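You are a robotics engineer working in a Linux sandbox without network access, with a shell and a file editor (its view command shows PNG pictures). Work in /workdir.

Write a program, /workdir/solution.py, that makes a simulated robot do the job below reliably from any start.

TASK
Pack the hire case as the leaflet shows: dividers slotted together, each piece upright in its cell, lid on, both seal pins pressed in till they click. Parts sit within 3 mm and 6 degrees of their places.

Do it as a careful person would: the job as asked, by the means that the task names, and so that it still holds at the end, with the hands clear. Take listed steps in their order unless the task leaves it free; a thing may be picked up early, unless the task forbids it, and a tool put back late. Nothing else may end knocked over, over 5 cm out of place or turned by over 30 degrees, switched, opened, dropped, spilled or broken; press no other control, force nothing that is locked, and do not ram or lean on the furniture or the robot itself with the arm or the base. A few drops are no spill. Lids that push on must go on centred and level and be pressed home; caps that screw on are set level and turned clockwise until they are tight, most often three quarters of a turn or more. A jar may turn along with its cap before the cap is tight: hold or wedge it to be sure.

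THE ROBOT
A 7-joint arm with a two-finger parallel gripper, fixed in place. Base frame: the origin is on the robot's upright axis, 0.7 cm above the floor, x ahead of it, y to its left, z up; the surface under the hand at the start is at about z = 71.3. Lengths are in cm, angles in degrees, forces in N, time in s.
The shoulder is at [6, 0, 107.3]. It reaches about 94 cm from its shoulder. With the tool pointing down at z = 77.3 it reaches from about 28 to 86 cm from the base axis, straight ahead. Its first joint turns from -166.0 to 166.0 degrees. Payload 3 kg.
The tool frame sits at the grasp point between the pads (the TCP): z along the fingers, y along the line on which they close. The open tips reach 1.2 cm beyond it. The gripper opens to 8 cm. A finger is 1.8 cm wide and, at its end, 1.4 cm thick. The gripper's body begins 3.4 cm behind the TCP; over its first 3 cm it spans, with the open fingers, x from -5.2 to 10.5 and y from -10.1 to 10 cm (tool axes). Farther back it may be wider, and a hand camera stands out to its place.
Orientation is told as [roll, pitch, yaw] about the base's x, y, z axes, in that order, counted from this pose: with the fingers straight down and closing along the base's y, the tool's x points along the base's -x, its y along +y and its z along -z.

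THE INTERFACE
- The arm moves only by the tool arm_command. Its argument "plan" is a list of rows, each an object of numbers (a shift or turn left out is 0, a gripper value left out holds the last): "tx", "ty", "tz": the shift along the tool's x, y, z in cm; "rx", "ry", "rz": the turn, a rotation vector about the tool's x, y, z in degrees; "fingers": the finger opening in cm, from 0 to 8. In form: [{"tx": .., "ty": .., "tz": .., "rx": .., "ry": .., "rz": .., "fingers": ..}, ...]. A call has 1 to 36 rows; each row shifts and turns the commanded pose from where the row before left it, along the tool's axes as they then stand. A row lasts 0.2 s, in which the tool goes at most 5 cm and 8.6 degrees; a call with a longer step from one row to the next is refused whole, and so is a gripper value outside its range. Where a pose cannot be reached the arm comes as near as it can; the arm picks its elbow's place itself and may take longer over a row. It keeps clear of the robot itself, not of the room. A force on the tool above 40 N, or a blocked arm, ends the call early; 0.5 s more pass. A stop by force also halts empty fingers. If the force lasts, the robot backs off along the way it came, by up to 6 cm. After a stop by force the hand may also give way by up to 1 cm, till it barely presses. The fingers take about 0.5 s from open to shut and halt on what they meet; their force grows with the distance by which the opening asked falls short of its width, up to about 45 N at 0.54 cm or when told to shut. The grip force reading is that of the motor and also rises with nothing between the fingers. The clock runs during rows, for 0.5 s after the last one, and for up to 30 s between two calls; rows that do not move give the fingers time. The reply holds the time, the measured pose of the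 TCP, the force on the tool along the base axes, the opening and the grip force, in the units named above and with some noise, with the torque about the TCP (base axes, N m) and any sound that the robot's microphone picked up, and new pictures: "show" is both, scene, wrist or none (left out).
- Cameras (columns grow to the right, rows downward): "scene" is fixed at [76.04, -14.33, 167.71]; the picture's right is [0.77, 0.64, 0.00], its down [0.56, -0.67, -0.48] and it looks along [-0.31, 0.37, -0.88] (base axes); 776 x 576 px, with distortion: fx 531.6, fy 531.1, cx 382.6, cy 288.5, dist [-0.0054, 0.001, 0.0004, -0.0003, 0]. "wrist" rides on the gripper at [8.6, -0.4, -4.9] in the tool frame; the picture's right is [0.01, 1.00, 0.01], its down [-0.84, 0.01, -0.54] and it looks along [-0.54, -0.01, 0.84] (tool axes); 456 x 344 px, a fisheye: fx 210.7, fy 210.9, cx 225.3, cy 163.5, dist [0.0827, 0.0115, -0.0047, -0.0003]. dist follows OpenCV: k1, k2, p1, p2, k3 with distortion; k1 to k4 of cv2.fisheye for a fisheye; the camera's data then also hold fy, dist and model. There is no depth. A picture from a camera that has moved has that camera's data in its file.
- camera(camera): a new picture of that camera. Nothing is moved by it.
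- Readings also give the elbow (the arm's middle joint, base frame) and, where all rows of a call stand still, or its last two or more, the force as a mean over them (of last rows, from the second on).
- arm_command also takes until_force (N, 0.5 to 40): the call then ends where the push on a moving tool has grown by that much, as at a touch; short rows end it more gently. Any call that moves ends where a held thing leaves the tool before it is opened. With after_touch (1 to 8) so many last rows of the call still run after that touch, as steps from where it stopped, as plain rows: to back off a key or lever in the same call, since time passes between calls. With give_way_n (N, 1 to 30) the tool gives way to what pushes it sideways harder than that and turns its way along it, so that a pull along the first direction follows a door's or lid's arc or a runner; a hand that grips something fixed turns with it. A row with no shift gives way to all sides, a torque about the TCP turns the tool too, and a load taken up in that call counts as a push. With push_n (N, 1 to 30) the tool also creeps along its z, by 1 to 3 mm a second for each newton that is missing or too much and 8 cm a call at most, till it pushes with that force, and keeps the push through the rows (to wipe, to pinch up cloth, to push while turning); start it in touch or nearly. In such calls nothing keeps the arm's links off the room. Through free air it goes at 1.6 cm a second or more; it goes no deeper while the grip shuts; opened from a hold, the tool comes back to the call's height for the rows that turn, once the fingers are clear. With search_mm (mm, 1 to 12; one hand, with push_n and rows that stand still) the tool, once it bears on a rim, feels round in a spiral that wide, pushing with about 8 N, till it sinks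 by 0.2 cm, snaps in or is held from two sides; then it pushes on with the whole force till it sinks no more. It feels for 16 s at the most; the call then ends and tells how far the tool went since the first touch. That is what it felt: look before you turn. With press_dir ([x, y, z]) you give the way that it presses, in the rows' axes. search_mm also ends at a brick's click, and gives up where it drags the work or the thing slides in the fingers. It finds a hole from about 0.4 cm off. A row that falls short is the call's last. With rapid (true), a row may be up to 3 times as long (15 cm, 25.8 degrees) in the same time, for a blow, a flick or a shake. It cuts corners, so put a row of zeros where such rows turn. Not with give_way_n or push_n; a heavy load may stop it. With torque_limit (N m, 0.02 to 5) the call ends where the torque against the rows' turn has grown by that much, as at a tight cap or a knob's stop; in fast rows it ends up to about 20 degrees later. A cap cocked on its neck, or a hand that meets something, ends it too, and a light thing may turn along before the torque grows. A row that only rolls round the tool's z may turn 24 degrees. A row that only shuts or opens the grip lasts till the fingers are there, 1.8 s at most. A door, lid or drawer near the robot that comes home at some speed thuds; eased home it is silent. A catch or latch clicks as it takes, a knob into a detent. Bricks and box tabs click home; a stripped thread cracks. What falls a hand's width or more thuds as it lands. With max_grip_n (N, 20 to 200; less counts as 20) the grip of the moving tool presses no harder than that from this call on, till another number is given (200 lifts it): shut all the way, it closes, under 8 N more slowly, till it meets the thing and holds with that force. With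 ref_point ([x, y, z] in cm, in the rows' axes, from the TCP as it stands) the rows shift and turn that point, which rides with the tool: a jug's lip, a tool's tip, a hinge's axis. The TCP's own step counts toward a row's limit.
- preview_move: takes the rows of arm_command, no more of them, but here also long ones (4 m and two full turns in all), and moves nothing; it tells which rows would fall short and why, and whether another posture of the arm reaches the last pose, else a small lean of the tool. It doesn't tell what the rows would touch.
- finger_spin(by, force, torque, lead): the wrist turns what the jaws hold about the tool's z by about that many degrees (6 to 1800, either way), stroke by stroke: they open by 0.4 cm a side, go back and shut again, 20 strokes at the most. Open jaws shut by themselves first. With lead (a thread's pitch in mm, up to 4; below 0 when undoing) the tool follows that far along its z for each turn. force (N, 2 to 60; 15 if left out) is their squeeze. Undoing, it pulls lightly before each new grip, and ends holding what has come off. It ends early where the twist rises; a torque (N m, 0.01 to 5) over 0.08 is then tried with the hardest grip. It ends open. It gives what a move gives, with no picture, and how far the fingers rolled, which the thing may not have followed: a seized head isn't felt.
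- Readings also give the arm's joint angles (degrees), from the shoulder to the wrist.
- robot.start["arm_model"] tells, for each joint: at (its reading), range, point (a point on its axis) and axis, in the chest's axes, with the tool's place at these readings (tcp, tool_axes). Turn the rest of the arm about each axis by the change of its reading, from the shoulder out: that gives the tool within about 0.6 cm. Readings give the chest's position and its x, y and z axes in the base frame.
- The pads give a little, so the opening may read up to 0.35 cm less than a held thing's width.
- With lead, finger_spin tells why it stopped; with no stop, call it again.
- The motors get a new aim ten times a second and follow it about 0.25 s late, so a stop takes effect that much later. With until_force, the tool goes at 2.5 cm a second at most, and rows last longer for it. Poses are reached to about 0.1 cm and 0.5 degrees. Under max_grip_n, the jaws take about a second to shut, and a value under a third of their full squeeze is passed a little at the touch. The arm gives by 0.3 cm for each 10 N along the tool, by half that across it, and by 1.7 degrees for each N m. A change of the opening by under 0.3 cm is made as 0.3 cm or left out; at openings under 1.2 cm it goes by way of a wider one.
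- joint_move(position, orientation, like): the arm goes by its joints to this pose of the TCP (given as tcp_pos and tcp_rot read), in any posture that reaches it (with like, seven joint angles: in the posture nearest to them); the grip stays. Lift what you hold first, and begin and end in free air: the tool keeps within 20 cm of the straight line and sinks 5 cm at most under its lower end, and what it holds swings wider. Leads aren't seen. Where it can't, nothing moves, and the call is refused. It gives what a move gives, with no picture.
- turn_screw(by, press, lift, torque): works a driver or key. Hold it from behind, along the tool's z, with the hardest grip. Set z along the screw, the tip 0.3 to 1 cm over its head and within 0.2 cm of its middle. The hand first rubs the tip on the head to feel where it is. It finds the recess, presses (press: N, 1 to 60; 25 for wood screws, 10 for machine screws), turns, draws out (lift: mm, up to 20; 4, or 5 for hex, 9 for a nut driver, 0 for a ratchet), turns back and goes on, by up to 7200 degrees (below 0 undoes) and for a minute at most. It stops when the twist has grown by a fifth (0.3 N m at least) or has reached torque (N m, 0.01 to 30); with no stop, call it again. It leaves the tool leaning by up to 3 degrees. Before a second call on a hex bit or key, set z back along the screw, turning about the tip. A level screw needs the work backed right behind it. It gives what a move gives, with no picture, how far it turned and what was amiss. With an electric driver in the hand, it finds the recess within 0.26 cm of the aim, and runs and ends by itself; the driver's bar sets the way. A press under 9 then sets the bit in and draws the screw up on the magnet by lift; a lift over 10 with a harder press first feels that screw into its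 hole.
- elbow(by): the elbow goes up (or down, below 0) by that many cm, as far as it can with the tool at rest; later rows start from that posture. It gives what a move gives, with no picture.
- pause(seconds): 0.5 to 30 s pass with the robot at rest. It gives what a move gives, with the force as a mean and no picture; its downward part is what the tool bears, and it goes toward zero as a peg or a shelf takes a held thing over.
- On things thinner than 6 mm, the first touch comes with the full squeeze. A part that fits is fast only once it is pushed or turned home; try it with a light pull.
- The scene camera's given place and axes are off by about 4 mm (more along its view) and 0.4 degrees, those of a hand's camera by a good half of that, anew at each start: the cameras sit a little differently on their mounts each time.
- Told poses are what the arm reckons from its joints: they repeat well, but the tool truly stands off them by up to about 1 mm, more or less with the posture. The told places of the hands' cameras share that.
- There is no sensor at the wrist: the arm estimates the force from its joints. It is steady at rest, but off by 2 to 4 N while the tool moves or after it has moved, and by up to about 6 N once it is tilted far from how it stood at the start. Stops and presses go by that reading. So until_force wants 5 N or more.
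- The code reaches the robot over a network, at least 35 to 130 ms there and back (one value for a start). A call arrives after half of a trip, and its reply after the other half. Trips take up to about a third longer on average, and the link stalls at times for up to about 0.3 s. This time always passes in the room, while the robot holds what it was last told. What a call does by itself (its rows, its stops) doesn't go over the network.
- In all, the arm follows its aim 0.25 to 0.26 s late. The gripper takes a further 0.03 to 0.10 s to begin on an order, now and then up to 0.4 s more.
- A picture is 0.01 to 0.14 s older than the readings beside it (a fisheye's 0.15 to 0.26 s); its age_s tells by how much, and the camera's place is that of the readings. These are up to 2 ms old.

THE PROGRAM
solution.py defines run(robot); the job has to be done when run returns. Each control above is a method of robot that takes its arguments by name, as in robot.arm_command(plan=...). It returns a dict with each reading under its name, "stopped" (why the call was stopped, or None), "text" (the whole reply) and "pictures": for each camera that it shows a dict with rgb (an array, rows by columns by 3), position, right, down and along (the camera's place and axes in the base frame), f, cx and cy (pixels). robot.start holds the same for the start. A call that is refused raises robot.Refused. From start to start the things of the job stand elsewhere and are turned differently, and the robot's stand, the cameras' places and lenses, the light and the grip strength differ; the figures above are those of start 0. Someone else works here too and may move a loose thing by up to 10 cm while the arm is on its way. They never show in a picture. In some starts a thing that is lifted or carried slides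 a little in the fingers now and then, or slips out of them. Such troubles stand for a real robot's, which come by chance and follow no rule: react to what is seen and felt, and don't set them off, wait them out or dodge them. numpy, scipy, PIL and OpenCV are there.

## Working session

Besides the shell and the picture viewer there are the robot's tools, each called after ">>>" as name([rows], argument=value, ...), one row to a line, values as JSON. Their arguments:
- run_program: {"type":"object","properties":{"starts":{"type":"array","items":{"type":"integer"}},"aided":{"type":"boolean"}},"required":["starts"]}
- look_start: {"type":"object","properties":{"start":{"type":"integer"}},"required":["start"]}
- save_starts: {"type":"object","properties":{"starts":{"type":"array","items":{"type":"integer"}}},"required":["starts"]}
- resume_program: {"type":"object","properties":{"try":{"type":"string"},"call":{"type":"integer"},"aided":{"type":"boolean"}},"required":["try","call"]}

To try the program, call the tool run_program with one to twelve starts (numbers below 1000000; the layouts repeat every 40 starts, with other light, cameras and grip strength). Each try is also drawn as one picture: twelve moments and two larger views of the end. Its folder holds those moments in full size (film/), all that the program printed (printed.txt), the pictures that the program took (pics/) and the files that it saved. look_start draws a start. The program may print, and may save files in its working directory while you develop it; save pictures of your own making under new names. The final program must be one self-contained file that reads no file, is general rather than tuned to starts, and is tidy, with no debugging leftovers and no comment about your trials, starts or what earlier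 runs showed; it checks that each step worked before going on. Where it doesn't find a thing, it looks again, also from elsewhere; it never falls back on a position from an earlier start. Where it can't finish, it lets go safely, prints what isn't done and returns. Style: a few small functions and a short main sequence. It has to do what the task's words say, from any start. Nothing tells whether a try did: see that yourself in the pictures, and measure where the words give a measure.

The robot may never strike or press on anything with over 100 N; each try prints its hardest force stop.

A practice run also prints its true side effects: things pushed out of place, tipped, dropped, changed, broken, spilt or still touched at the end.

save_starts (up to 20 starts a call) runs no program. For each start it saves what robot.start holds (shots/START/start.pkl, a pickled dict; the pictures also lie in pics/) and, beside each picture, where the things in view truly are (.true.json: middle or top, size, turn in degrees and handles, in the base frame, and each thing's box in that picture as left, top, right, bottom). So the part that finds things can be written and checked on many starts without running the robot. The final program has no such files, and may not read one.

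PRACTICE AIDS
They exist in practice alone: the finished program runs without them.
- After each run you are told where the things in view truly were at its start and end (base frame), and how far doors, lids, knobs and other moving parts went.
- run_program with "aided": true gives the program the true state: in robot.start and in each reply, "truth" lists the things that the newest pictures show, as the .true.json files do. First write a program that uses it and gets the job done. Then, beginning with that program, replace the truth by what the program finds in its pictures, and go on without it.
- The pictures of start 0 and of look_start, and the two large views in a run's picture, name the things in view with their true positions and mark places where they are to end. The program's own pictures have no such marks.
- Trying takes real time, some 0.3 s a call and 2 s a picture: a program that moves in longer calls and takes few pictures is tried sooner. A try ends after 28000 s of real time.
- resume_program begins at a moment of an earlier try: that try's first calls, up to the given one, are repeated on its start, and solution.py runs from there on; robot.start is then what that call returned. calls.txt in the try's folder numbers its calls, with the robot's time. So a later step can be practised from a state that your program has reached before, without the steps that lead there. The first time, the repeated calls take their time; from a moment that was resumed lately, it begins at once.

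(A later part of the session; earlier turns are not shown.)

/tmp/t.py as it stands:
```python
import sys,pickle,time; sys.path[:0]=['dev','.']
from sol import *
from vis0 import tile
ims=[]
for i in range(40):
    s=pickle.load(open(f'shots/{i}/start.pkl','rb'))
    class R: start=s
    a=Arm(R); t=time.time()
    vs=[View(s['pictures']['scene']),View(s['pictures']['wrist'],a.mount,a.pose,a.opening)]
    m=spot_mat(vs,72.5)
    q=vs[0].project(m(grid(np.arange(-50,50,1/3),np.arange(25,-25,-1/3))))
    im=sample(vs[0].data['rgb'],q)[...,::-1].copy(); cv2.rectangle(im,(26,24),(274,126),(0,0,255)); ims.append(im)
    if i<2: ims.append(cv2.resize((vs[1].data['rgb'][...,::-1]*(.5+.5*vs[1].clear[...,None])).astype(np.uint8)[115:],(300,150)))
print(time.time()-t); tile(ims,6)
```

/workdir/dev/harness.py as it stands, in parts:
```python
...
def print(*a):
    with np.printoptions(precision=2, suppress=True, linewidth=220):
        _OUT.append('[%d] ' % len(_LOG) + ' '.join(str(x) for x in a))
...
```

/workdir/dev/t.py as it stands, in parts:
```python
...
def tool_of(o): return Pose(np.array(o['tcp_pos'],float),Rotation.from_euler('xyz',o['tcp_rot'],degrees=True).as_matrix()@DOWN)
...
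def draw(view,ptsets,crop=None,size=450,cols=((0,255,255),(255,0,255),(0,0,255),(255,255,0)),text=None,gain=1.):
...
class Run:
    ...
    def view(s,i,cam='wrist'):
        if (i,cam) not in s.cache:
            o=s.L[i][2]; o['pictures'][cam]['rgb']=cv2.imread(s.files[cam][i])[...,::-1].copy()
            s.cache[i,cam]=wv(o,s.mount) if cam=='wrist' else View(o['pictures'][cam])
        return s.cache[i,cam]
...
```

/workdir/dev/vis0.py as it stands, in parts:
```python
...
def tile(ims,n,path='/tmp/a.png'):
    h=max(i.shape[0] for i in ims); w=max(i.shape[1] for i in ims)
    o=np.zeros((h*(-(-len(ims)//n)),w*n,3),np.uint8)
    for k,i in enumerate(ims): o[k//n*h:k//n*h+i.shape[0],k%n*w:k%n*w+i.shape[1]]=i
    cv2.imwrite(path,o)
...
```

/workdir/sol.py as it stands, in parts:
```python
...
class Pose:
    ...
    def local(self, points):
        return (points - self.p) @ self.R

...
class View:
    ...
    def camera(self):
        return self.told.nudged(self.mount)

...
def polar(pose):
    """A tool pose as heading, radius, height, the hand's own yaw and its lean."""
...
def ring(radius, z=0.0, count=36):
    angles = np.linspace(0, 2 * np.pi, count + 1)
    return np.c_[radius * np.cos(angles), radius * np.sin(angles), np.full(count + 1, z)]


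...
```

```bash
cd /workdir && cat > dev/f.sh <<'E'
#!/bin/bash
# filtered log
grep -v -E "\]   seen|\]   down|\]    line|\] case|\] floor" /workdir/runs/$1/out.txt | cut -c1-${2:-170}
E
chmod +x dev/f.sh; dev/f.sh 020_start17 | head -90
```

```text
[20] store [-29.2    2.64  -0.21] [(23.4, -31.0, -9.5, 0.0), (23.4, -29.9, -13.0, 0.0), (17.4, -31.0, -14.7, 0.0), (17.4, -31.0, -20.0, 0.0), (17.4, -31.0, -17.4, 0.0)] 5
[23] divider 23.4 grasp [9.39 0.   3.33] 1.6 relook [0.01 0.01 0.  ] 0.94
[46] store [-29.19   2.68  -0.19] [(17.4, -31.0, -17.3, 0.0), (17.4, -31.0, -20.0, 0.0), (17.4, -31.0, -14.7, 0.0), (23.4, -31.0, -9.5, 0.0)] 3
[49] divider 23.4 grasp [1.89 0.   3.33] 1.6 relook [-0.03  0.09  0.  ] 0.93
[72] store [-29.22   2.67  -0.19] [(17.4, -31.0, -14.7, 0.0), (17.4, -31.0, -20.0, 0.0), (17.4, -31.0, -17.3, 0.0)] 3
[75] divider 17.4 grasp [0.   0.   3.33] 1.0 relook [-0.01 -0.03  0.  ] 1.0
[94]   track [-0.   -0.14  0.  ] -0.06 0.99
[98] store [-29.2    2.79  -0.15] [(17.4, -31.0, -14.6, 0.0), (17.4, -31.0, -17.2, 0.0)] 2
[101] divider 17.4 grasp [0.   0.   3.33] 1.0 relook [ 0.   -0.01  0.  ] 1.0
[109] DROP div 3 3.123540469678172
[109] TROUBLE dropped
[116]   stray score 0.77
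[119]   fallen 17.4 [-30.84 -17.5    0.87] 40 0.98
[119] store [-29.22   2.81  -0.2 ] [(17.4, -31.0, -14.6, 0.0), (17.4, -30.8, -17.5, 0.9)] 0
[120]   plan False [-10.23   0.     3.33] 0.3 1.3 3.6
[120] TROUBLE the hand has no room
[127]   stray score 0.84
[130]   fallen 17.4 [-30.92 -17.44   1.49] 59 0.99
[130] store [-29.25   2.78  -0.25] [(17.4, -30.9, -17.4, 1.5)] 0
[131]   plan True [-0.18  1.69  1.5 ] 3.53 1.4 -7.8
[136]     scoop 3.5308736051867893 3.48 [0.0, 0.5, 1.1]
[138]     scoop 2.930873605186789 2.94 [2.1, 2.3, -0.4]
[140]     scoop 2.330873605186789 2.78 [4.3, 5.8, -0.6]
[145] TROUBLE a part is caught
[152] store [-29.25   2.79  -0.24] [(17.4, -31.0, -14.6, 0.0), (17.4, -30.9, -17.3, 0.0)] 2
[155] divider 17.4 grasp [0.   0.   3.33] 1.0 relook [-0.03  0.01  0.  ] 1.0
[178] store [-29.24   2.72  -0.22] [(17.4, -30.9, -17.3, 0.0)] 1
[181] divider 17.4 grasp [0.   0.   3.33] 1.6 relook [-0.02 -0.03  0.  ] 1.0
[209]   examined shot glass [13.55 14.69] 11 0.38 [(85, 91, 0.2)]
[212]   examined shot glass [-3.85 21.84] 90 0.39 [(0, 49, 0.14), (84, 170, 0.21)]
[215]   examined shot glass [ 0.65 21.39] 90 0.37 [(0, 49, 0.22), (95, 4, 0.21)]
[218]   examined shot glass [ 1.55 24.57] 90 0.32 [(0, 49, 0.13), (87, 21, 0.2)]
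[221]   examined shot glass [-1.59 25.49] 90 0.3 [(0, 49, 0.19), (95, 146, 0.24)]
[224]   examined shot glass [ 46.67 -27.1 ] 90 0.29 [(0, 49, 0.18), (94, -139, 0.16)]
[227]   examined shot glass [ 46.64 -28.9 ] 90 0.27 [(0, 49, 0.14), (97, -178, 0.19)]
[230]   examined shot glass [17.3  25.47] 90 0.26 [(0, 49, 0.18), (86, -177, 0.26)]
[230] cups [('vo', 28.2, -2.3, 0, 0.75), ('vo', 21.2, -6.4, 0, 0.74), ('vo', 11.4, -19.6, 0, 0.74), ('vo', 20.0, -14.0, 0, 0.71), ('sa', 39.0, -15.1, 0, 0.75), ('sa', 29.
[232] votive glass [ 19.99 -14.01   0.  ] 0 grasp [56. 42.  0. -0.] 2.6 relook [ 0.08 -0.01] 0.52
[246] votive glass [ 11.46 -19.53   0.  ] 0 grasp [48. 50.  0. -0.] 2.6 relook [ 0.03 -0.04] 0.49
[260] votive glass [28.27 -2.38  0.  ] 0 grasp [70. 14.  0. -0.] 2.6 relook [ 0.02 -0.01] 0.66
[274] votive glass [21.27 -6.37  0.  ] 0 grasp [64. 40.  0. -0.] 2.6 relook [ 0.06 -0.03] 0.55
[288] shot glass [19.19 10.87  0.  ] 0 grasp [80. 49.  0. -0.] 2.6 relook [ 0.   -0.03] 0.6
[302] shot glass [ 29.3  -13.02   0.  ] 0 grasp [61. 49.  0. -0.] 2.6 relook [0.01 0.01] 0.6
[316] shot glass [33.95  7.53  0.  ] 0 grasp [ 82.  45.  11. -11.] 2.6 relook [0.02 0.1 ] 0.62
[337]   examined shot glass [13.57 14.62] 10 0.39 [(82, 90, 0.18)]
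[340]   examined shot glass [ 0.2  21.39] 90 0.38 [(0, 49, 0.19), (91, -128, 0.21)]
[343]   examined shot glass [-2.95 21.42] 90 0.37 [(0, 49, 0.18), (93, -17, 0.2)]
[346]   examined shot glass [-1.15 25.02] 90 0.34 [(0, 49, 0.17), (92, 136, 0.23)]
[349]   examined shot glass [ 46.67 -25.75] 90 0.3 [(0, 49, 0.15), (94, -144, 0.14)]
[352]   examined shot glass [ 2.01 24.97] 90 0.3 [(0, 49, 0.13), (85, 21, 0.24)]
[352] cups [('sa', 29.4, -19.9, 0, 0.76), ('sa', 39.0, -15.2, 0, 0.75), ('sa', 42.2, -22.0, 10, 0.71), ('sa', 39.4, -7.9, 0, 0.69)]
[352] TROUBLE no shot glass is to be seen
[363]   examined shot glass [13.55 14.66] 11 0.38 [(87, 87, 0.2)]
[366]   examined shot glass [-3.85 21.84] 90 0.39 [(0, 49, 0.16), (93, -8, 0.19)]
[369]   examined shot glass [-2.05 21.42] 90 0.37 [(0, 49, 0.15), (90, 168, 0.22)]
[372]   examined shot glass [ 0.2  21.39] 90 0.36 [(0, 49, 0.17), (95, -178, 0.2)]
[375]   examined shot glass [-1.15 25.02] 90 0.33 [(0, 49, 0.15), (91, 138, 0.24)]
[378]   examined shot glass [ 2.01 25.42] 90 0.32 [(0, 49, 0.18), (92, -175, 0.23)]
[381]   examined shot glass [ 46.64 -28.9 ] 90 0.32 [(0, 49, 0.15), (76, -1, 0.17)]
[381] cups [('sa', 39.0, -15.1, 0, 0.76), ('sa', 29.4, -19.9, 0, 0.74), ('sa', 42.2, -21.9, 10, 0.7), ('sa', 39.4, -7.8, 0, 0.7)]
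[381] TROUBLE no shot glass is to be seen
[392]   examined shot glass [13.54 14.66] 11 0.39 [(9, 107, 0.28), (83, 89, 0.19)]
[395]   examined shot glass [-3.85 21.84] 90 0.39 [(0, 49, 0.15), (89, -16, 0.21)]
[398]   examined shot glass [-1.6  21.42] 90 0.39 [(0, 49, 0.15), (94, 2, 0.23)]
[401]   examined shot glass [ 0.65 21.39] 90 0.35 [(0, 49, 0.15), (82, 49, 0.21)]
[404]   examined shot glass [-0.24 24.59] 90 0.32 [(0, 49, 0.15), (94, -157, 0.21)]
[407]   examined shot glass [ 2.01 25.42] 90 0.31 [(0, 49, 0.17), (88, 18, 0.23)]
[410]   examined shot glass [ 46.67 -27.1 ] 90 0.29 [(0, 49, 0.17)]
[413]   examined shot glass [ 46.64 -28.9 ] 90 0.28 [(0, 49, 0.13), (84, 47, 0.14)]
[413] cups [('sa', 29.4, -19.9, 0, 0.76), ('sa', 39.0, -15.1, 0, 0.75), ('sa', 39.4, -7.8, 0, 0.72), ('sa', 42.2, -21.9, 10, 0.7)]
[413] TROUBLE no shot glass is to be seen
[424]   examined shot glass [13.57 14.65] 11 0.38 [(9, 114, 0.28), (87, 91, 0.21)]
[427]   examined shot glass [-3.85 21.84] 90 0.39 [(0, 49, 0.15), (89, 164, 0.2)]
[430]   examined shot glass [-1.15 21.42] 90 0.38 [(0, 49, 0.17), (95, 3, 0.25)]
[433]   examined shot glass [-0.24 24.59] 90 0.33 [(0, 49, 0.14), (86, 5, 0.21)]
[436]   examined shot glass [ 51.59 -28.45] 90 0.27 [(0, 49, 0.1)]
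[439]   examined shot glass [ 46.67 -27.1 ] 90 0.26 [(0, 49, 0.19), (90, -163, 0.14)]
[439] cups [('sa', 29.4, -19.9, 0, 0.76), ('sa', 39.0, -15.1, 0, 0.75), ('sa', 39.4, -7.8, 0, 0.72), ('sa', 42.2, -21.9, 10, 0.71)]
[439] TROUBLE no shot glass is to be seen
[450]   examined shot glass [13.54 14.63] 11 0.4 [(8, 119, 0.27), (83, 91, 0.19)]
[453]   examined shot glass [-1.6  21.42] 90 0.38 [(0, 49, 0.17), (94, 3, 0.21)]
[456]   examined shot glass [ 0.65 21.39] 90 0.36 [(0, 49, 0.18), (92, 1, 0.22)]
[459]   examined shot glass [-0.24 24.59] 90 0.32 [(0, 49, 0.14), (94, 3, 0.22)]
[462]   examined shot glass [ 2.01 25.42] 90 0.32 [(0, 49, 0.16), (95, -157, 0.22)]
[465]   examined shot glass [13.34 15.65] 90 0.28 [(11, 91, 0.37), (90, 111, 0.2)]
[468]   examined shot glass [-13.58  -5.07] 90 0.25 [(0, 49, 0.18), (88, 49, 0.22)]
[468] cups [('sa', 29.4, -19.9, 0, 0.76), ('sa', 38.9, -15.1, 0, 0.75), ('sa', 42.1, -22.0, 10, 0.72), ('sa', 39.4, -7.9, 0, 0.69)]
[468] TROUBLE no shot glass is to be seen
[470] Stopped because no shot glass is to be seen. Not done: pieces, lid, seal pins.
cpu 113 calls 474 pics 265
```

```bash
cd /workdir && dev/f.sh 020_start18 150 | sed -n '7,60p'; echo; dev/f.sh 020_start16 150 | awk '!/examined shot/ || ++n<14' | head -90
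```

```text
[98] store [-28.01   2.58  -0.09] [(17.4, -28.8, -14.2, 0.0), (17.4, -29.7, -16.6, 0.0)] 2
[101] divider 17.4 grasp [-6.24  0.    3.16] 1.0 relook [-0.    0.01  0.  ] 1.0
[109] DROP div 3 4.85438983026385
[109] TROUBLE dropped
[116] store [-28.01   2.59  -0.09] [(17.4, -28.9, -14.1, 0.0), (17.4, -29.8, -16.5, 0.0)] 2
[119] divider 17.4 grasp [0.   0.   3.16] 0.75 relook [-0.    0.01  0.  ] 1.0
[142] store [-28.01   2.51  -0.11] [(17.4, -28.8, -14.2, 0.0)] 1
[145] divider 17.4 grasp [0.   0.   3.16] 1.6 relook [0.02 0.01 0.  ] 1.0
[164]   track [ 0.04 -0.12  0.  ] -0.27 0.88
[170] cups [('vo', 20.9, 2.6, 0, 0.73), ('vo', 31.6, 13.7, 10, 0.67), ('vo', 42.1, -20.2, 0, 0.61), ('vo', 4.9, -21.2, 12, 0.57), ('sa', 20.4, -9.4, 0
[172] votive glass [ 42.07 -20.17  -0.6 ] 0 grasp [55. 43.  0. -0.] 2.6 relook [-0.08 -0.01] 0.63
[186] votive glass [20.88  2.53  0.  ] 0 grasp [57. 56.  0. -0.] 2.6 relook [0.02 0.04] 0.64
[200] votive glass [31.65 13.71 -0.3 ] 10 grasp [73. 74. -5.  8.] 2.6 relook [-0.01  0.04] 0.61
[214] votive glass [  4.86 -21.22  -0.22] 12 grasp [28. 20. -2.  2.] 2.6 relook [0.09 0.04] 0.61
[220] DROP votive glass 3 4.603296166294955
[220] TROUBLE dropped
[223]   unwound [-32.9, -29.7, 28.7, 144.6, 15.5, 62.6, -13.0]
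[230] cups [('sa', 20.4, -9.4, 0, 0.78), ('sa', -12.9, -16.3, 0, 0.75), ('sa', 36.0, 5.2, 0, 0.71), ('sa', 20.4, -20.6, 17, 0.55), ('sh', 31.4, -13.3,
[230] TROUBLE no votive glass is to be seen
[238] cups [('sa', 20.4, -9.4, 0, 0.79), ('sa', -12.9, -16.3, 0, 0.74), ('sa', 36.0, 5.2, 0, 0.72), ('sa', 20.3, -20.6, 17, 0.53), ('sh', 31.3, -13.3,
[238] TROUBLE no votive glass is to be seen
[246] cups [('sa', 20.4, -9.4, 0, 0.81), ('sa', -12.9, -16.3, 0, 0.77), ('sa', 35.9, 5.3, 0, 0.71), ('sa', 20.4, -20.6, 17, 0.55), ('sh', 4.3, -14.7, 
[246] TROUBLE no votive glass is to be seen
[254] cups [('sa', 20.4, -9.4, 0, 0.79), ('sa', -12.9, -16.3, 0, 0.76), ('sa', 36.0, 5.2, 0, 0.73), ('sa', 20.4, -20.6, 17, 0.56), ('sh', 31.4, -13.3,
[254] TROUBLE no votive glass is to be seen
[256] Stopped because no votive glass is to be seen. Not done: pieces, lid, seal pins.
cpu 74 calls 260 pics 108

[20] store [-29.33   2.41  -0.09] [(23.4, -28.7, -9.4, 0.0), (23.4, -29.5, -11.5, 0.0), (17.4, -29.5, -14.0, 0.0), (17.4, -29.5, -16.5, 0.0), (17.4, -
[23] divider 23.4 grasp [8.21 0.   3.14] 0.75 relook [-0.01  0.08  0.  ] 0.96
[31] DROP div 0 4.150841897627244
[31] TROUBLE dropped
[38] store [-29.33   2.46  -0.12] [(23.4, -29.5, -11.5, 0.0), (23.4, -24.8, -8.7, 1.3), (17.4, -29.5, -14.0, 0.0), (17.4, -29.5, -16.5, 0.0), (17.4, -
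[41] divider 23.4 grasp [-1.61  0.    3.14] 1.0 relook [0.32 0.03 0.  ] 0.74
[41] TROUBLE the divider has moved
[48] store [-29.32   2.48  -0.11] [(23.4, -29.5, -11.5, 0.0), (23.4, -28.9, -8.9, 1.3), (17.4, -29.5, -14.0, 0.0), (17.4, -29.5, -16.5, 0.0), (17.4, -
[51] divider 23.4 grasp [-1.61  0.    3.14] 1.0 relook [0.05 0.06 0.  ] 0.94
[74] store [-29.31   2.42  -0.13] [(23.4, -29.5, -11.5, 0.0), (17.4, -29.5, -14.0, 0.0), (17.4, -29.5, -16.5, 0.0), (17.4, -28.3, -20.1, 0.0)] 4
[77] divider 23.4 grasp [-1.61  0.    3.14] 0.75 relook [0.   0.03 0.  ] 0.97
[96]   track [ 0.12 -0.03  0.  ] 0.03 0.67
[100] store [-29.44   2.46  -0.11] [(17.4, -29.6, -14.0, 0.0), (17.4, -29.6, -16.5, 0.0), (17.4, -28.4, -20.1, 0.0)] 3
[103] divider 17.4 grasp [0.   0.   3.14] 1.6 relook [ 0.01 -0.    0.  ] 1.0
[116]   caught [0.23 0.05 3.53]
[117]   caught [0.21 0.01 3.55]
[134]   caught [0.19 0.08 3.48]
[135]   caught [0.07 0.06 3.41]
[145] TROUBLE the divider doesn't go in
[157] store [-29.38   2.44  -0.14] [(17.4, -29.6, -16.5, 0.0), (17.4, -29.6, -14.0, 0.0), (17.4, -29.7, -2.9, 3.5)] 3
[160] divider 17.4 grasp [0.8  0.   3.14] 1.6 relook [-0.05  0.04 -0.  ] 0.92
[183] store [-29.39   2.34  -0.12] [(17.4, -29.6, -14.1, 0.0), (17.4, -29.6, -16.6, 0.0)] 2
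[186] divider 17.4 grasp [0.   0.   3.14] 0.75 relook [-0.01  0.03  0.  ] 1.0
[209] store [-29.43   2.32  -0.15] [(17.4, -29.6, -14.1, 0.0)] 1
[212] divider 17.4 grasp [0.   0.   3.14] 1.6 relook [-0.    0.02  0.  ] 1.0
[240]   examined sauce pot [42.48  6.24] 0 0.37 [(0, 49, 0.59), (99, -118, 0.33)]
[244]   examined shot glass [ 25.24 -23.  ] 9 0.36 [(9, -88, 0.43), (90, -30, 0.22)]
[244] cups [('vo', 18.4, -13.9, 0, 0.7), ('vo', 19.6, 1.8, 0, 0.68), ('vo', 32.0, -9.5, 0, 0.58), ('vo', 37.1, -11.6, 0, 0.54), ('sa', 26.0, 1.3, 0, 0
[246] votive glass [ 18.44 -13.91   0.  ] 0 grasp [48. 47.  0. -0.] 2.6 relook [0.08 0.01] 0.65
[260] votive glass [31.96 -9.39  0.  ] 0 grasp [59. 72.  0. -0.] 2.6 relook [ 0.05 -0.04] 0.66
[274] votive glass [ 37.12 -11.58   0.  ] 0 grasp [61. 47.  0. -0.] 2.6 relook [ 0.06 -0.13] 0.6
[288] votive glass [19.55  1.81  0.  ] 0 grasp [63. 86.  0. -0.] 2.6 relook [0.04 0.03] 0.67
[302] shot glass [26.39  7.22  0.  ] 0 grasp [70. 45.  0. -0.] 2.6 relook [0.03 0.04] 0.57
[316] shot glass [ 25.24 -22.55  -0.04] 9 grasp [44. 46.  6. -6.] 2.6 relook [-0.01 -0.04] 0.42
[320] TROUBLE stopped in row 7: the held thing left the tool; the commanded pose is now the measured one
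[333]   examined shot glass [-15.01   2.15] 90 0.35 [(0, 49, 0.17), (90, 106, 0.22)]
[336]   examined shot glass [-13.3    3.39] 90 0.25 [(0, 49, 0.23), (90, 4, 0.19)]
[336] cups [('sa', 25.9, 1.2, 0, 0.75), ('sa', 36.8, -22.8, 0, 0.58), ('sa', 38.9, 13.0, 12, 0.46), ('sa', 42.5, 6.1, 0, 0.4), ('sh', 40.2, -1.6, 10, 
[338] shot glass [40.19 -1.63 -0.44] 10 grasp [71. 44.  7.  7.] 2.6 relook [0.1  0.15] 0.45
[343] TROUBLE a pose is out of reach
[360]   examined sauce pot [42.48  6.19] 0 0.37 [(0, 49, 0.58), (92, -171, 0.31)]
[363]   examined shot glass [ -7.94 -27.9 ] 0 0.33 [(0, 49, 0.17), (88, -43, 0.16)]
[367]   examined shot glass [ 51.6 -27.4] 0 0.29 [(96, -160, 0.14)]
[370]   examined shot glass [-15.01   1.7 ] 90 0.35 [(0, 49, 0.2), (91, 110, 0.25)]
[373]   examined shot glass [-4.74 25.49] 90 0.26 [(0, 49, 0.16), (94, -178, 0.19)]
[376]   examined shot glass [ -9.58 -28.9 ] 90 0.25 [(0, 49, 0.19), (88, 140, 0.16)]
[376] cups [('sa', 25.9, 1.3, 0, 0.76), ('sa', 36.8, -22.7, 0, 0.58), ('sa', 38.9, 13.1, 11, 0.47), ('sa', 42.5, 6.3, 0, 0.58), ('sh', 0.5, -22.2, 10,
[378] shot glass [  0.53 -22.23  -0.14] 10 grasp [ 33.  42.   1. -10.] 2.6 relook [0.07 0.1 ] 0.44
[392] shot glass [40.27 -1.65 -0.33] 9 grasp [71. 44.  7.  6.] 2.6 relook [0.06 0.08] 0.46
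[413]   examined sauce pot [42.46  6.23] 0 0.4 [(0, 49, 0.58), (105, 68, 0.34)]
[416]   examined sauce pot [39.04 14.29] 90 0.41 [(11, 79, 0.56), (86, 77, 0.3)]
[419]   examined shot glass [ -7.17 -27.84] 0 0.3 [(0, 49, 0.13), (93, 50, 0.18)]
[422]   examined shot glass [-15.01   1.7 ] 90 0.39 [(0, 49, 0.23), (92, -38, 0.23)]
[425]   examined shot glass [-4.74 25.49] 90 0.24 [(0, 49, 0.13), (89, -175, 0.17)]
[428]   examined shot glass [-0.7  24.12] 90 0.24 [(89, 170, 0.23)]
[428] cups [('sa', 25.9, 1.3, 0, 0.76), ('sa', 36.9, -22.7, 0, 0.57), ('sa', 42.5, 6.3, 0, 0.58), ('sa', 38.8, 13.0, 11, 0.56)]
[428] TROUBLE no shot glass is to be seen
[439]   examined sauce pot [42.45  6.27] 0 0.38 [(0, 49, 0.6), (104, 66, 0.32)]
[442]   examined shot glass [ -7.42 -27.75] 0 0.28 [(0, 49, 0.15), (90, 141, 0.19)]
[454] cups [('sa', 25.9, 1.3, 0, 0.76), ('sa', 36.9, -22.7, 0, 0.59), ('sa', 39.0, 13.0, 12, 0.46), ('sa', 42.5, 6.3, 0, 0.6)]
[454] TROUBLE no shot glass is to be seen
[465]   examined sauce pot [42.45  6.22] 0 0.38 [(0, 49, 0.58), (97, 0, 0.33)]
[482] TROUBLE a pose is out of reach
[484] TROUBLE a pose is out of reach
[486] TROUBLE a pose is out of reach
[488] TROUBLE a pose is out of reach
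[490] TROUBLE a pose is out of reach
[492] TROUBLE a pose is out of reach
[492] Stopped because a pose is out of reach. Not done: pieces, lid, seal pins.
Traceback (most recent call last):
  File "solution.py", line 1974, in run
    _run(_Spy(robot))
    ~~~~^^^^^^^^^^^^^
  File "solution.py", line 1924, in run
    bench.let_go(); bench.look_at(bench.case([0, 0, 4]), 30)  #D
                    ~~~~~~~~~~~~~^^^^^^^^^^^^^^^^^^^^^^^^^^^
  File "solution.py", line 1148, in look_at
    self.go(from_polar([outward(self.mat.p), 40, self.mat.p[2] + 35, 0, 0, 0]))
    ~~~~~~~^^^^^^^^^^^^^^^^^^^^^^^^^^^^^^^^^^^^^^^^^^^^^^^^^^^^^^^^^^^^^^^^^^^^
  File "solution.py", line 1137, in go
    self.arm.follow(self.route(pose), fingers)
    ~~~~~~~~~~~~~~~^^^^^^^^^^^^^^^^^^^^^^^^^^^
  File "solution.py", line 318, in follow
    self._check_stop()
    ~~~~~~~~~~~~~~~~^^
  File "solution.py", line 341, in _check_stop
    raise Trouble(self.reply["stopped"] or "a pose is out of reach")
<run_path>.Trouble: a pose is out of reach

cpu 111 calls 494 pics 224
```

```bash
cd /workdir && dev/f.sh 020_start13 150
```

```text
[20] store [-29.43   3.29  -0.14] [(23.4, -29.7, -9.0, 0.0), (23.4, -29.7, -11.5, 0.0), (17.4, -29.8, -14.1, 0.0), (17.4, -29.7, -16.6, 0.0), (17.4, -
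[23] divider 23.4 grasp [1.66 0.   3.16] 0.75 relook [-0.03  0.    0.  ] 0.96
[42]   track [0.12 0.05 0.  ] 0.05 0.75
[46] store [-29.49   3.19  -0.19] [(23.4, -29.8, -11.6, 0.0), (17.4, -29.8, -14.1, 0.0), (17.4, -29.8, -16.6, 0.0), (17.4, -29.8, -19.2, 0.0)] 4
[49] divider 23.4 grasp [1.66 0.   3.16] 0.75 relook [ 0.03 -0.04  0.  ] 0.96
[57] DROP div 1 5.293435018692188
[57] TROUBLE dropped
[64]   stray score 0.6
[67]   fallen 23.4 [-29.62 -11.18   1.19] 50 1.0
[67] store [-29.41   3.26  -0.2 ] [(17.4, -29.7, -16.6, 0.0), (17.4, -29.7, -19.1, 0.0), (17.4, -29.7, -14.0, 0.0), (23.4, -29.6, -11.2, 1.2)] 2
[68]   plan True [10.21  1.44  1.5 ] 3.07 1.4 -0.3
[73]     scoop 3.0732055924744954 3.08 [1.0, 0.4, 0.7]
[75]     scoop 2.4732055924744953 2.48 [0.7, 1.0, 0.5]
[77]     scoop 1.8732055924744953 1.89 [1.1, 0.2, 0.5]
[79]     scoop 1.2732055924744952 1.27 [1.0, 0.3, 0.0]
[81]     scoop 0.5 0.56 [0.9, 0.3, 0.1]
[96] store [-29.41   3.29  -0.19] [(17.4, -29.7, -16.5, 0.0), (17.4, -29.7, -14.0, 0.0), (17.4, -29.7, -19.1, 0.0), (23.4, -29.7, -1.9, 3.4)] 4
[99] divider 23.4 grasp [1.66 0.   3.16] 1.6 relook [0.  0.1 0. ] 0.86
[122] store [-29.41   3.27  -0.19] [(17.4, -29.7, -16.5, 0.0), (17.4, -29.7, -14.0, 0.0), (17.4, -29.7, -19.1, 0.0)] 3
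[125] divider 17.4 grasp [0.   0.   3.16] 0.75 relook [ 0.11 -0.04  0.  ] 0.96
[148] store [-29.43   3.3   -0.14] [(17.4, -29.7, -14.0, 0.0), (17.4, -29.7, -16.6, 0.0)] 2
[151] divider 17.4 grasp [0.   0.   3.16] 1.0 relook [ 0.03 -0.06  0.  ] 1.0
[174] store [-29.42   3.37  -0.2 ] [(17.4, -29.8, -13.9, 0.0)] 1
[177] divider 17.4 grasp [0.   0.   3.16] 1.6 relook [0.06 0.01 0.  ] 1.0
[184]   track [-0.12  0.03  0.  ] -0.02 0.68
[196]   track [ 0.12 -0.05  0.  ] 0.05 0.86
[205]   examined shot glass [ 36.   -15.36] 0 0.37 [(0, 40, 0.45), (88, -13, 0.17)]
[205] cups [('vo', 28.6, 2.7, 0, 0.68), ('vo', 32.3, 13.6, 10, 0.57), ('vo', 8.7, 13.9, 10, 0.53), ('vo', 42.3, -10.8, 0, 0.49), ('sa', 21.2, -0.4, 0,
[207] votive glass [ 42.3  -10.76  -0.6 ] 0 grasp [66. 26.  0. -0.] 2.6 relook [ 0.06 -0.02] 0.51
[221] votive glass [28.6   2.71  0.  ] 0 grasp [72. 71.  0. -0.] 2.6 relook [-0.05 -0.03] 0.6
[235] votive glass [ 8.79 13.87 -0.46] 10 grasp [ 82.  39.  18. -12.] 2.6 relook [-0.07  0.11] 0.58
[260] votive glass [32.24 13.64 -0.54] 10 grasp [ 85. 149. -24. -24.] 2.6 relook [-0.14 -0.16] 0.48
[272]   track [0.4  0.26 0.  ] 1.18 0.78
[285] shot glass [ 25.42 -13.39   0.  ] 0 grasp [57. 43.  0. -0.] 2.6 relook [ 0.03 -0.02] 0.59
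[299] shot glass [  4.84 -22.36  -0.24] 11 grasp [ 44.  51.   0. -11.] 2.6 relook [0.01 0.06] 0.51
[324] shot glass [ 35.44 -16.32   0.  ] 0 grasp [59. 38.  0. -0.] 2.6 relook [-0.01  0.15] 0.46
[349] shot glass [-7.9  13.85 -0.3 ] 9 grasp [ 83. 150. -13. -15.] 2.6 relook [-0.13  0.07] 0.41
[363] sauce pot [ 41.28 -20.71  -0.6 ] 0 grasp [58. 45.  0. -0.] 2.6 relook [ 0.02 -0.05] 0.54
[377] sauce pot [ 14.46 -19.97   0.  ] 0 grasp [48. 48.  0. -0.] 2.6 relook [-0.   -0.07] 0.62
[389]   track [ 0.11 -0.06  0.  ] 0.05 0.86
[391] sauce pot [20.76 -1.05  0.  ] 0 grasp [68. 51.  0. -0.] 2.6 relook [-0.02  0.  ] 0.61
[403]   track [-0.12 -0.    0.  ] 0.18 0.51
[405]   track again [-0.06  0.01  0.  ] 0.05 0.82
[407] sauce pot [17.69 13.46 -0.51] 9 grasp [ 82.  45.  18. -11.] 2.6 relook [-0.15  0.12] 0.51
[419]   track [ 0.33 -0.25  0.  ] -0.2 0.5
[421]   track again [ 0.31 -0.19  0.  ] -0.2 0.78
[432]   track [-0.   -0.06  0.  ] -0.04 0.52
[434]   track again [-0.01 -0.01  0.  ] 0.04 0.76
[438] lid [-30.09   3.75  -0.14] -1 0.5 0.73
[457]   lid on [-0.08  0.05 -0.08] [-0.22  0.29 -0.08] 0.72
[460] pin [-18.17 -16.34   0.98] -96 90 0.77
[463] pin [ 21.59 -20.72   1.05] 54 86 0.9
[465]   grasp [0.5  0.   0.63] [ 33.  49.  73. -17.  -0.   0.] 2.0 1.6 2.0 relook [-0.   -0.04  0.04] 1.0
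[470]   aside [ 31.22 -15.75   0.98] [26. 57. 73. 34. -2.  3.]
[473] DROP pin 0 7.04772749495025
[473] TROUBLE dropped
[478] pin [-18.21 -16.37   0.98] -96 90 0.91
[482] pin [ 18.43 -24.01   0.91] -51 0 0.91
[484]   grasp [ 0.  -0.   0.1] [36. 45. 72. 54.  0. -0.] 2.0 1.6 2.0 relook [ 0.   -0.45  0.75] 0.94
[486] TROUBLE something is in the hand's way
[491] pin [-18.2  -16.37   0.98] -96 90 0.86
[494] pin [ 18.41 -24.01   0.91] -51 0 0.85
[496]   grasp [0.5 0.  0.6] [ 77.  56.  73. -33.   0.  -0.] 2.0 1.6 2.0 relook [ 0.    0.04 -0.08] 0.98
[501]   aside [ 31.22 -15.75   0.98] [25. 57. 73. 95. -0. -0.]
[512] pin [ 31.3  -15.69   0.98] -21 90 0.89
[515]   grasp [0.6 0.  1.1] [ 24.  57.  73. -84.  50.   5.] 2.0 3.0 0 relook [ 0.   -0.08 -0.06] 0.81
[531]   pressed [ 0.03 -0.05 -0.07] snap
[536] pin [ 18.4  -24.     0.91] -51 0 0.79
[538]   grasp [ 0.  -0.   0.1] [36. 45. 72. 54.  0. -0.] 2.0 1.6 2.0 relook [ 0.   -0.49  0.81] 0.94
[540] TROUBLE something is in the hand's way
[545] pin [ 18.41 -24.02   0.91] -51 0 0.85
[547]   grasp [ 0.  -0.   0.1] [36. 45. 72. 54.  0. -0.] 2.0 1.6 2.0 relook [ 0.   -0.44  0.71] 0.86
[549] TROUBLE something is in the hand's way
[554] pin [ 18.41 -24.03   0.91] -51 0 0.75
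[556]   grasp [ 0.    0.   -0.03] [ 36.  45.  73.  54.  16. -12.] 2.0 1.6 3.0 relook [ 0.   -0.6   0.51] 0.82
[558] TROUBLE something is in the hand's way
[563] pin [ 18.42 -24.02   0.91] -51 0 0.8
[565]   grasp [ 0.    0.   -0.03] [ 36.  45.  73.  54. -16.  12.] 2.0 1.6 3.0 relook [ 0.   -0.21  0.44] 0.93
[567] TROUBLE stopped in row 7: the force on the tool passed its limit at 40 N (the readings are from after the stop); the commanded pose is now the m
[572] pin [ 18.42 -24.04   0.91] -51 0 0.78
[574]   grasp [ 0.  -0.   0.1] [ 36.  45.  72. -36.   0.  -0.] 2.0 1.6 3.5 relook [ 0.   -0.05 -0.04] 0.47
[578] TROUBLE the hand has no room
[582] Stopped because the hand has no room. Not done: seal pins.
cpu 40 calls 586 pics 180
```

```bash
cd /workdir && cat > /tmp/a.py <<'E'
exec(open('/workdir/dev/t.py').read())
for k in (16,18):
    r=Run('020_start%d'%k)
    for i,l in enumerate(r.L):
        if l[2].get('heard'): print(k,i,l[2]['heard'])
r=Run('020_start16')
for i in list(range(328,352))+list(range(472,486)):
    n,kw,o,st=r.L[i]
    if 'tcp_pos' in o: print(i,n[:5],'/'.join(st.split('/')[-4:-1]),polar(tool_of(o)).round(),np.round(o['joint angles']),'OOR' if 'out of reach' in o['text'] else '')
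print(r.L[342][2]['text'][:900]); print(r.L[481][2]['text'][:900])
E
python3 /tmp/a.py
```

```text
16 320 thud, thud, thud, thud
18 219 thud, thud
328 arm_c look_at/look_from/follow [24. 73. 92.  0. -0. 14.] [ 34.  55. -18.  56.  14.  85.  -6.] 
329 arm_c look_at/look_from/follow [44. 69. 91.  0. -0. 24.] [ 50.  53. -11.  58.   8.  93.  -4.] 
330 arm_c look_at/look_from/follow [ 51.  59.  88. -75.   3.   1.] [ 73.  25. -23. 117.  18.  42.  62.] 
331 arm_c look_at/look_from/follow [51. 60. 88. 45. -2.  2.] [ 58.  24.  -6. 115.   1.  43. -45.] 
332 arm_c look_at/look_from/follow [ 52.  59.  88. 165.  -1.  -3.] [  37.   23.   15.  120.  -11.   36. -157.] 
333 arm_c look_at/look_from/follow [ 49.  60.  88. -75.   3.   1.] [ 72.  26. -24. 115.  19.  43.  61.] 
334 arm_c look_at/look_from/follow [49. 61. 88. 45. -2.  2.] [ 57.  25.  -7. 114.   1.  43. -45.] 
335 arm_c look_at/look_from/follow [ 50.  60.  88. 165.  -1.  -3.] [  35.   24.   15.  118.  -11.   37. -157.] 
337 arm_c pick_cup/look_from/follow [ 1. 71. 86. 44.  7.  7.] [ 14.  48. -19.  78.  23.  64. -57.] 
338 arm_c lower/feel/follow [ 1. 71. 80. 44.  7.  7.] [ 12.  55. -17.  76.  24.  60. -58.] 
339 arm_c lower/feel/follow [ 1. 71. 78. 44.  7.  7.] [ 12.  57. -16.  76.  24.  58. -58.] 
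340 arm_c take/close_on/grip [ 1. 71. 78. 44.  7.  7.] [ 12.  57. -16.  76.  24.  58. -58.] 
341 arm_c lift/feel/follow [ 1. 71. 81. 44.  7.  7.] [ 13.  54. -18.  76.  25.  60. -58.] 
342 arm_c lift/feel/follow [  1.  71.  81.  46. -11.  25.] [ 11.  79. -22.  29.  11.  98. -46.] OOR
343 arm_c let_go/go/follow [ 1. 71. 85. 44.  7.  6.] [ 10.  48. -13.  78.  19.  62. -55.] 
344 arm_c lower/feel/follow [ 1. 71. 81. 44.  7.  6.] [  9.  52. -12.  77.  19.  59. -55.] 
345 arm_c lower/feel/follow [ 1. 71. 79. 44.  7.  6.] [  9.  54. -12.  77.  20.  57. -56.] 
346 arm_c sink/feel/follow [ 1. 71. 78. 44.  7.  6.] [  8.  56. -12.  76.  20.  57. -56.] 
347 arm_c let_go/release/grip [ 1. 71. 78. 44.  7.  6.] [  8.  56. -12.  76.  20.  57. -56.] 
348 arm_c release/shift/follow [ 1. 71. 81. 44.  7.  6.] [  9.  52. -12.  78.  19.  59. -55.] 
349 arm_c let_go/go/follow [ 1. 71. 88. 44.  7.  6.] [  9.  46. -12.  78.  17.  64. -54.] 
350 arm_c look_at/look_from/follow [ 38.  67.  84.  41. -18.  21.] [ 50.  53. -11.  72.  -8.  79. -34.] 
351 arm_c look_at/look_from/follow [46. 44. 91.  0. -0. 24.] [ 55.   9. -10. 130.   1.  65.  -1.] 
472 arm_c look_at/look_from/follow [51. 59. 88. 45. -2.  2.] [ 76.  26. -25. 116.  12.  43. -53.] 
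473 arm_c look_at/look_from/follow [ 52.  59.  88. 165.  -1.  -3.] [  58.   21.   -6.  121.    2.   35. -166.] 
474 arm_c look_at/look_from/follow [ 37.  81.  90. -44.  -5.  -5.] [ 57.  66. -41.  51.  34.  68.  34.] 
475 arm_c look_at/look_from/follow [37. 81. 90. 15.  2. -7.] [ 52.  63. -30.  52.  32.  64. -27.] 
476 arm_c look_at/look_from/follow [ 38.  78.  88. 165.  -3. -11.] [  46.   50.  -11.   74.    8.   46. -167.] 
477 arm_c look_at/look_from/follow [ 38.  81.  90. -44.  -5.  -5.] [ 58.  68. -42.  49.  35.  69.  34.] 
478 arm_c look_at/look_from/follow [39. 81. 90. 15.  2. -7.] [ 54.  65. -32.  50.  34.  66. -27.] 
479 arm_c look_at/look_from/follow [ 39.  79.  88. 165.  -3. -11.] [  50.   51.  -15.   73.   11.   46. -169.] 
480 arm_c look_at/look_from/follow [ 43.  37.  88. -74.   3.   1.] [ 154.   22. -105.  158.   43.   36.   42.] 
481 arm_c look_at/go/follow [ 41.  38.  95. -47.   2.   1.] [ 163.   33. -119.  155.   40.   51.   17.] OOR
482 arm_c let_go/go/follow [ 41.  38.  95. -48.   2.   1.] [ 163.   33. -119.  155.   40.   51.   17.] 
483 arm_c look_at/go/follow [ 41.  38.  96. -46.   2.   1.] [ 163.   34. -120.  154.   40.   52.   16.] OOR
484 arm_c let_go/go/follow [ 41.  38.  96. -46.   2.   1.] [ 163.   34. -120.  154.   40.   52.   16.] 
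485 arm_c look_at/go/follow [ 41.  38.  96. -45.   2.   1.] [ 164.   34. -120.  154.   40.   53.   15.] OOR
clock: 809.2
tcp_pos: [77.0, 1.67, 80.53]
tcp_rot: [10.6, 25.1, 49.4]
ft_force: [1.2, -1.2, -2.4]
wrist_torque: [-0.15, 0.24, 0.11]
width: 4.43
grasp_force: 22.9
joint angles: [10.7, 78.8, -21.8, 29.4, 10.7, 98.5, -46.4]
elbow: [38.49, 3.0, 105.89]
out of reach, approached as far as the arm can: row 4 (row 4: the arm is stretched; short by 0.1 cm and 3.0 degrees)
joints allow a turn about the tool's z of: [170.0, -170.0]
chest position: [0.01, 0.01, 107.29]
chest axes: [[1.0, 0.0, 0.0], [0.0, 1.0, 0.0], [0.0, 0.0, 1.0]]
clock: 1432.4
tcp_pos: [34.49, 25.17, 95.22]
tcp_rot: [0.9, 1.8, -6.0]
ft_force: [1.5, 0.5, -0.6]
wrist_torque: [-0.15, 0.32, -0.08]
width: 7.97
grasp_force: 0.0
joint angles: [163.0, 33.1, -119.0, 154.8, 40.5, 51.3, 17.1]
elbow: [-5.2, 11.0, 136.0]
out of reach, approached as far as the arm can: row 5 (row 5: the arm would meet the robot's body; short by 0.9 cm and 3.0 degrees)
joints allow a turn about the tool's z of: [0.0, -220.0]
chest position: [0.01, 0.01, 107.29]
chest axes: [[1.0, 0.0, 0.0], [0.0, 1.0, 0.0], [0.0, 0.0, 1.0]]
```

View /workdir/runs/020_start16/film.png

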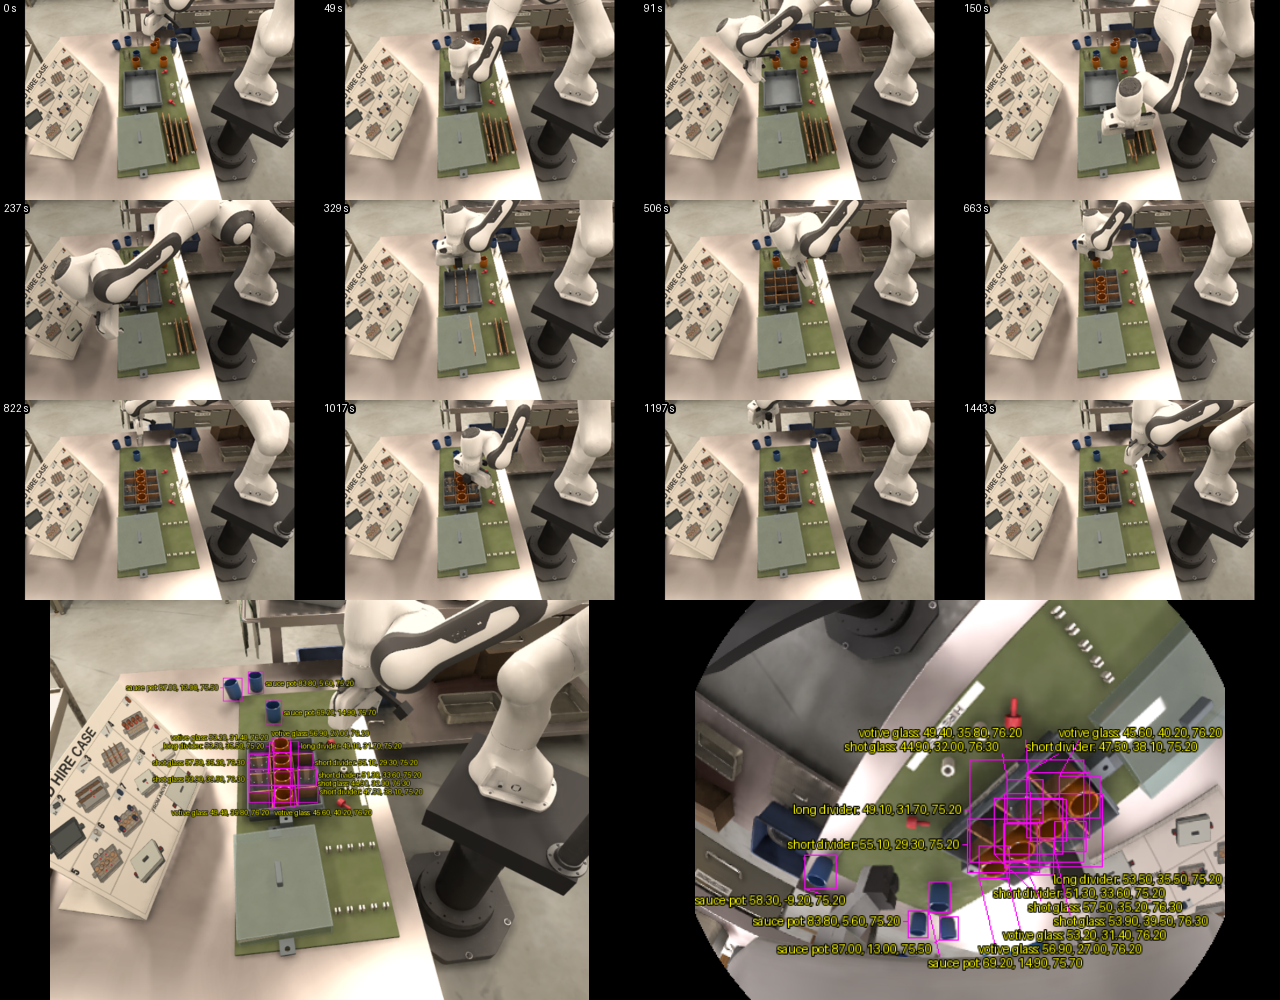

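```bash
cd /workdir; cat > /tmp/a.py <<'E'
exec(open('/workdir/dev/t.py').read())
r=Run('020_start17'); s=r.scale
c=np.array([77.0, 41.3, 76.3]); print(r.case.local(c))
js=[j for j in r.idx if 198<j<209]; ims=[]
for j in js[-5:]:
    v=r.view(j); e=v.camera.p-c; print(j,r.L[j][3][-50:],r.case.R.T@e)
    ims.append(draw(v,[c],crop=c+np.vstack([ring(5,z) for z in (-4,4)]),size=360,text=j))
tile(ims,5)
E
python3 /tmp/a.py
```

```text
[13.687 14.31   2.87 ]
204 _cup/survey_cups/look_at/look_from/follow/_command [  0.625 -15.165  22.16 ]
205 _cup/survey_cups/look_at/look_from/follow/_command [-21.313 -11.795  23.204]
206 cups/examine_cup/look_at/look_from/follow/_command [-9.183 -6.274 16.541]
207 cups/examine_cup/look_at/look_from/follow/_command [ 0.536 -8.363 18.004]
208 cups/examine_cup/look_at/look_from/follow/_command [ 3.653  7.812 17.813]
```

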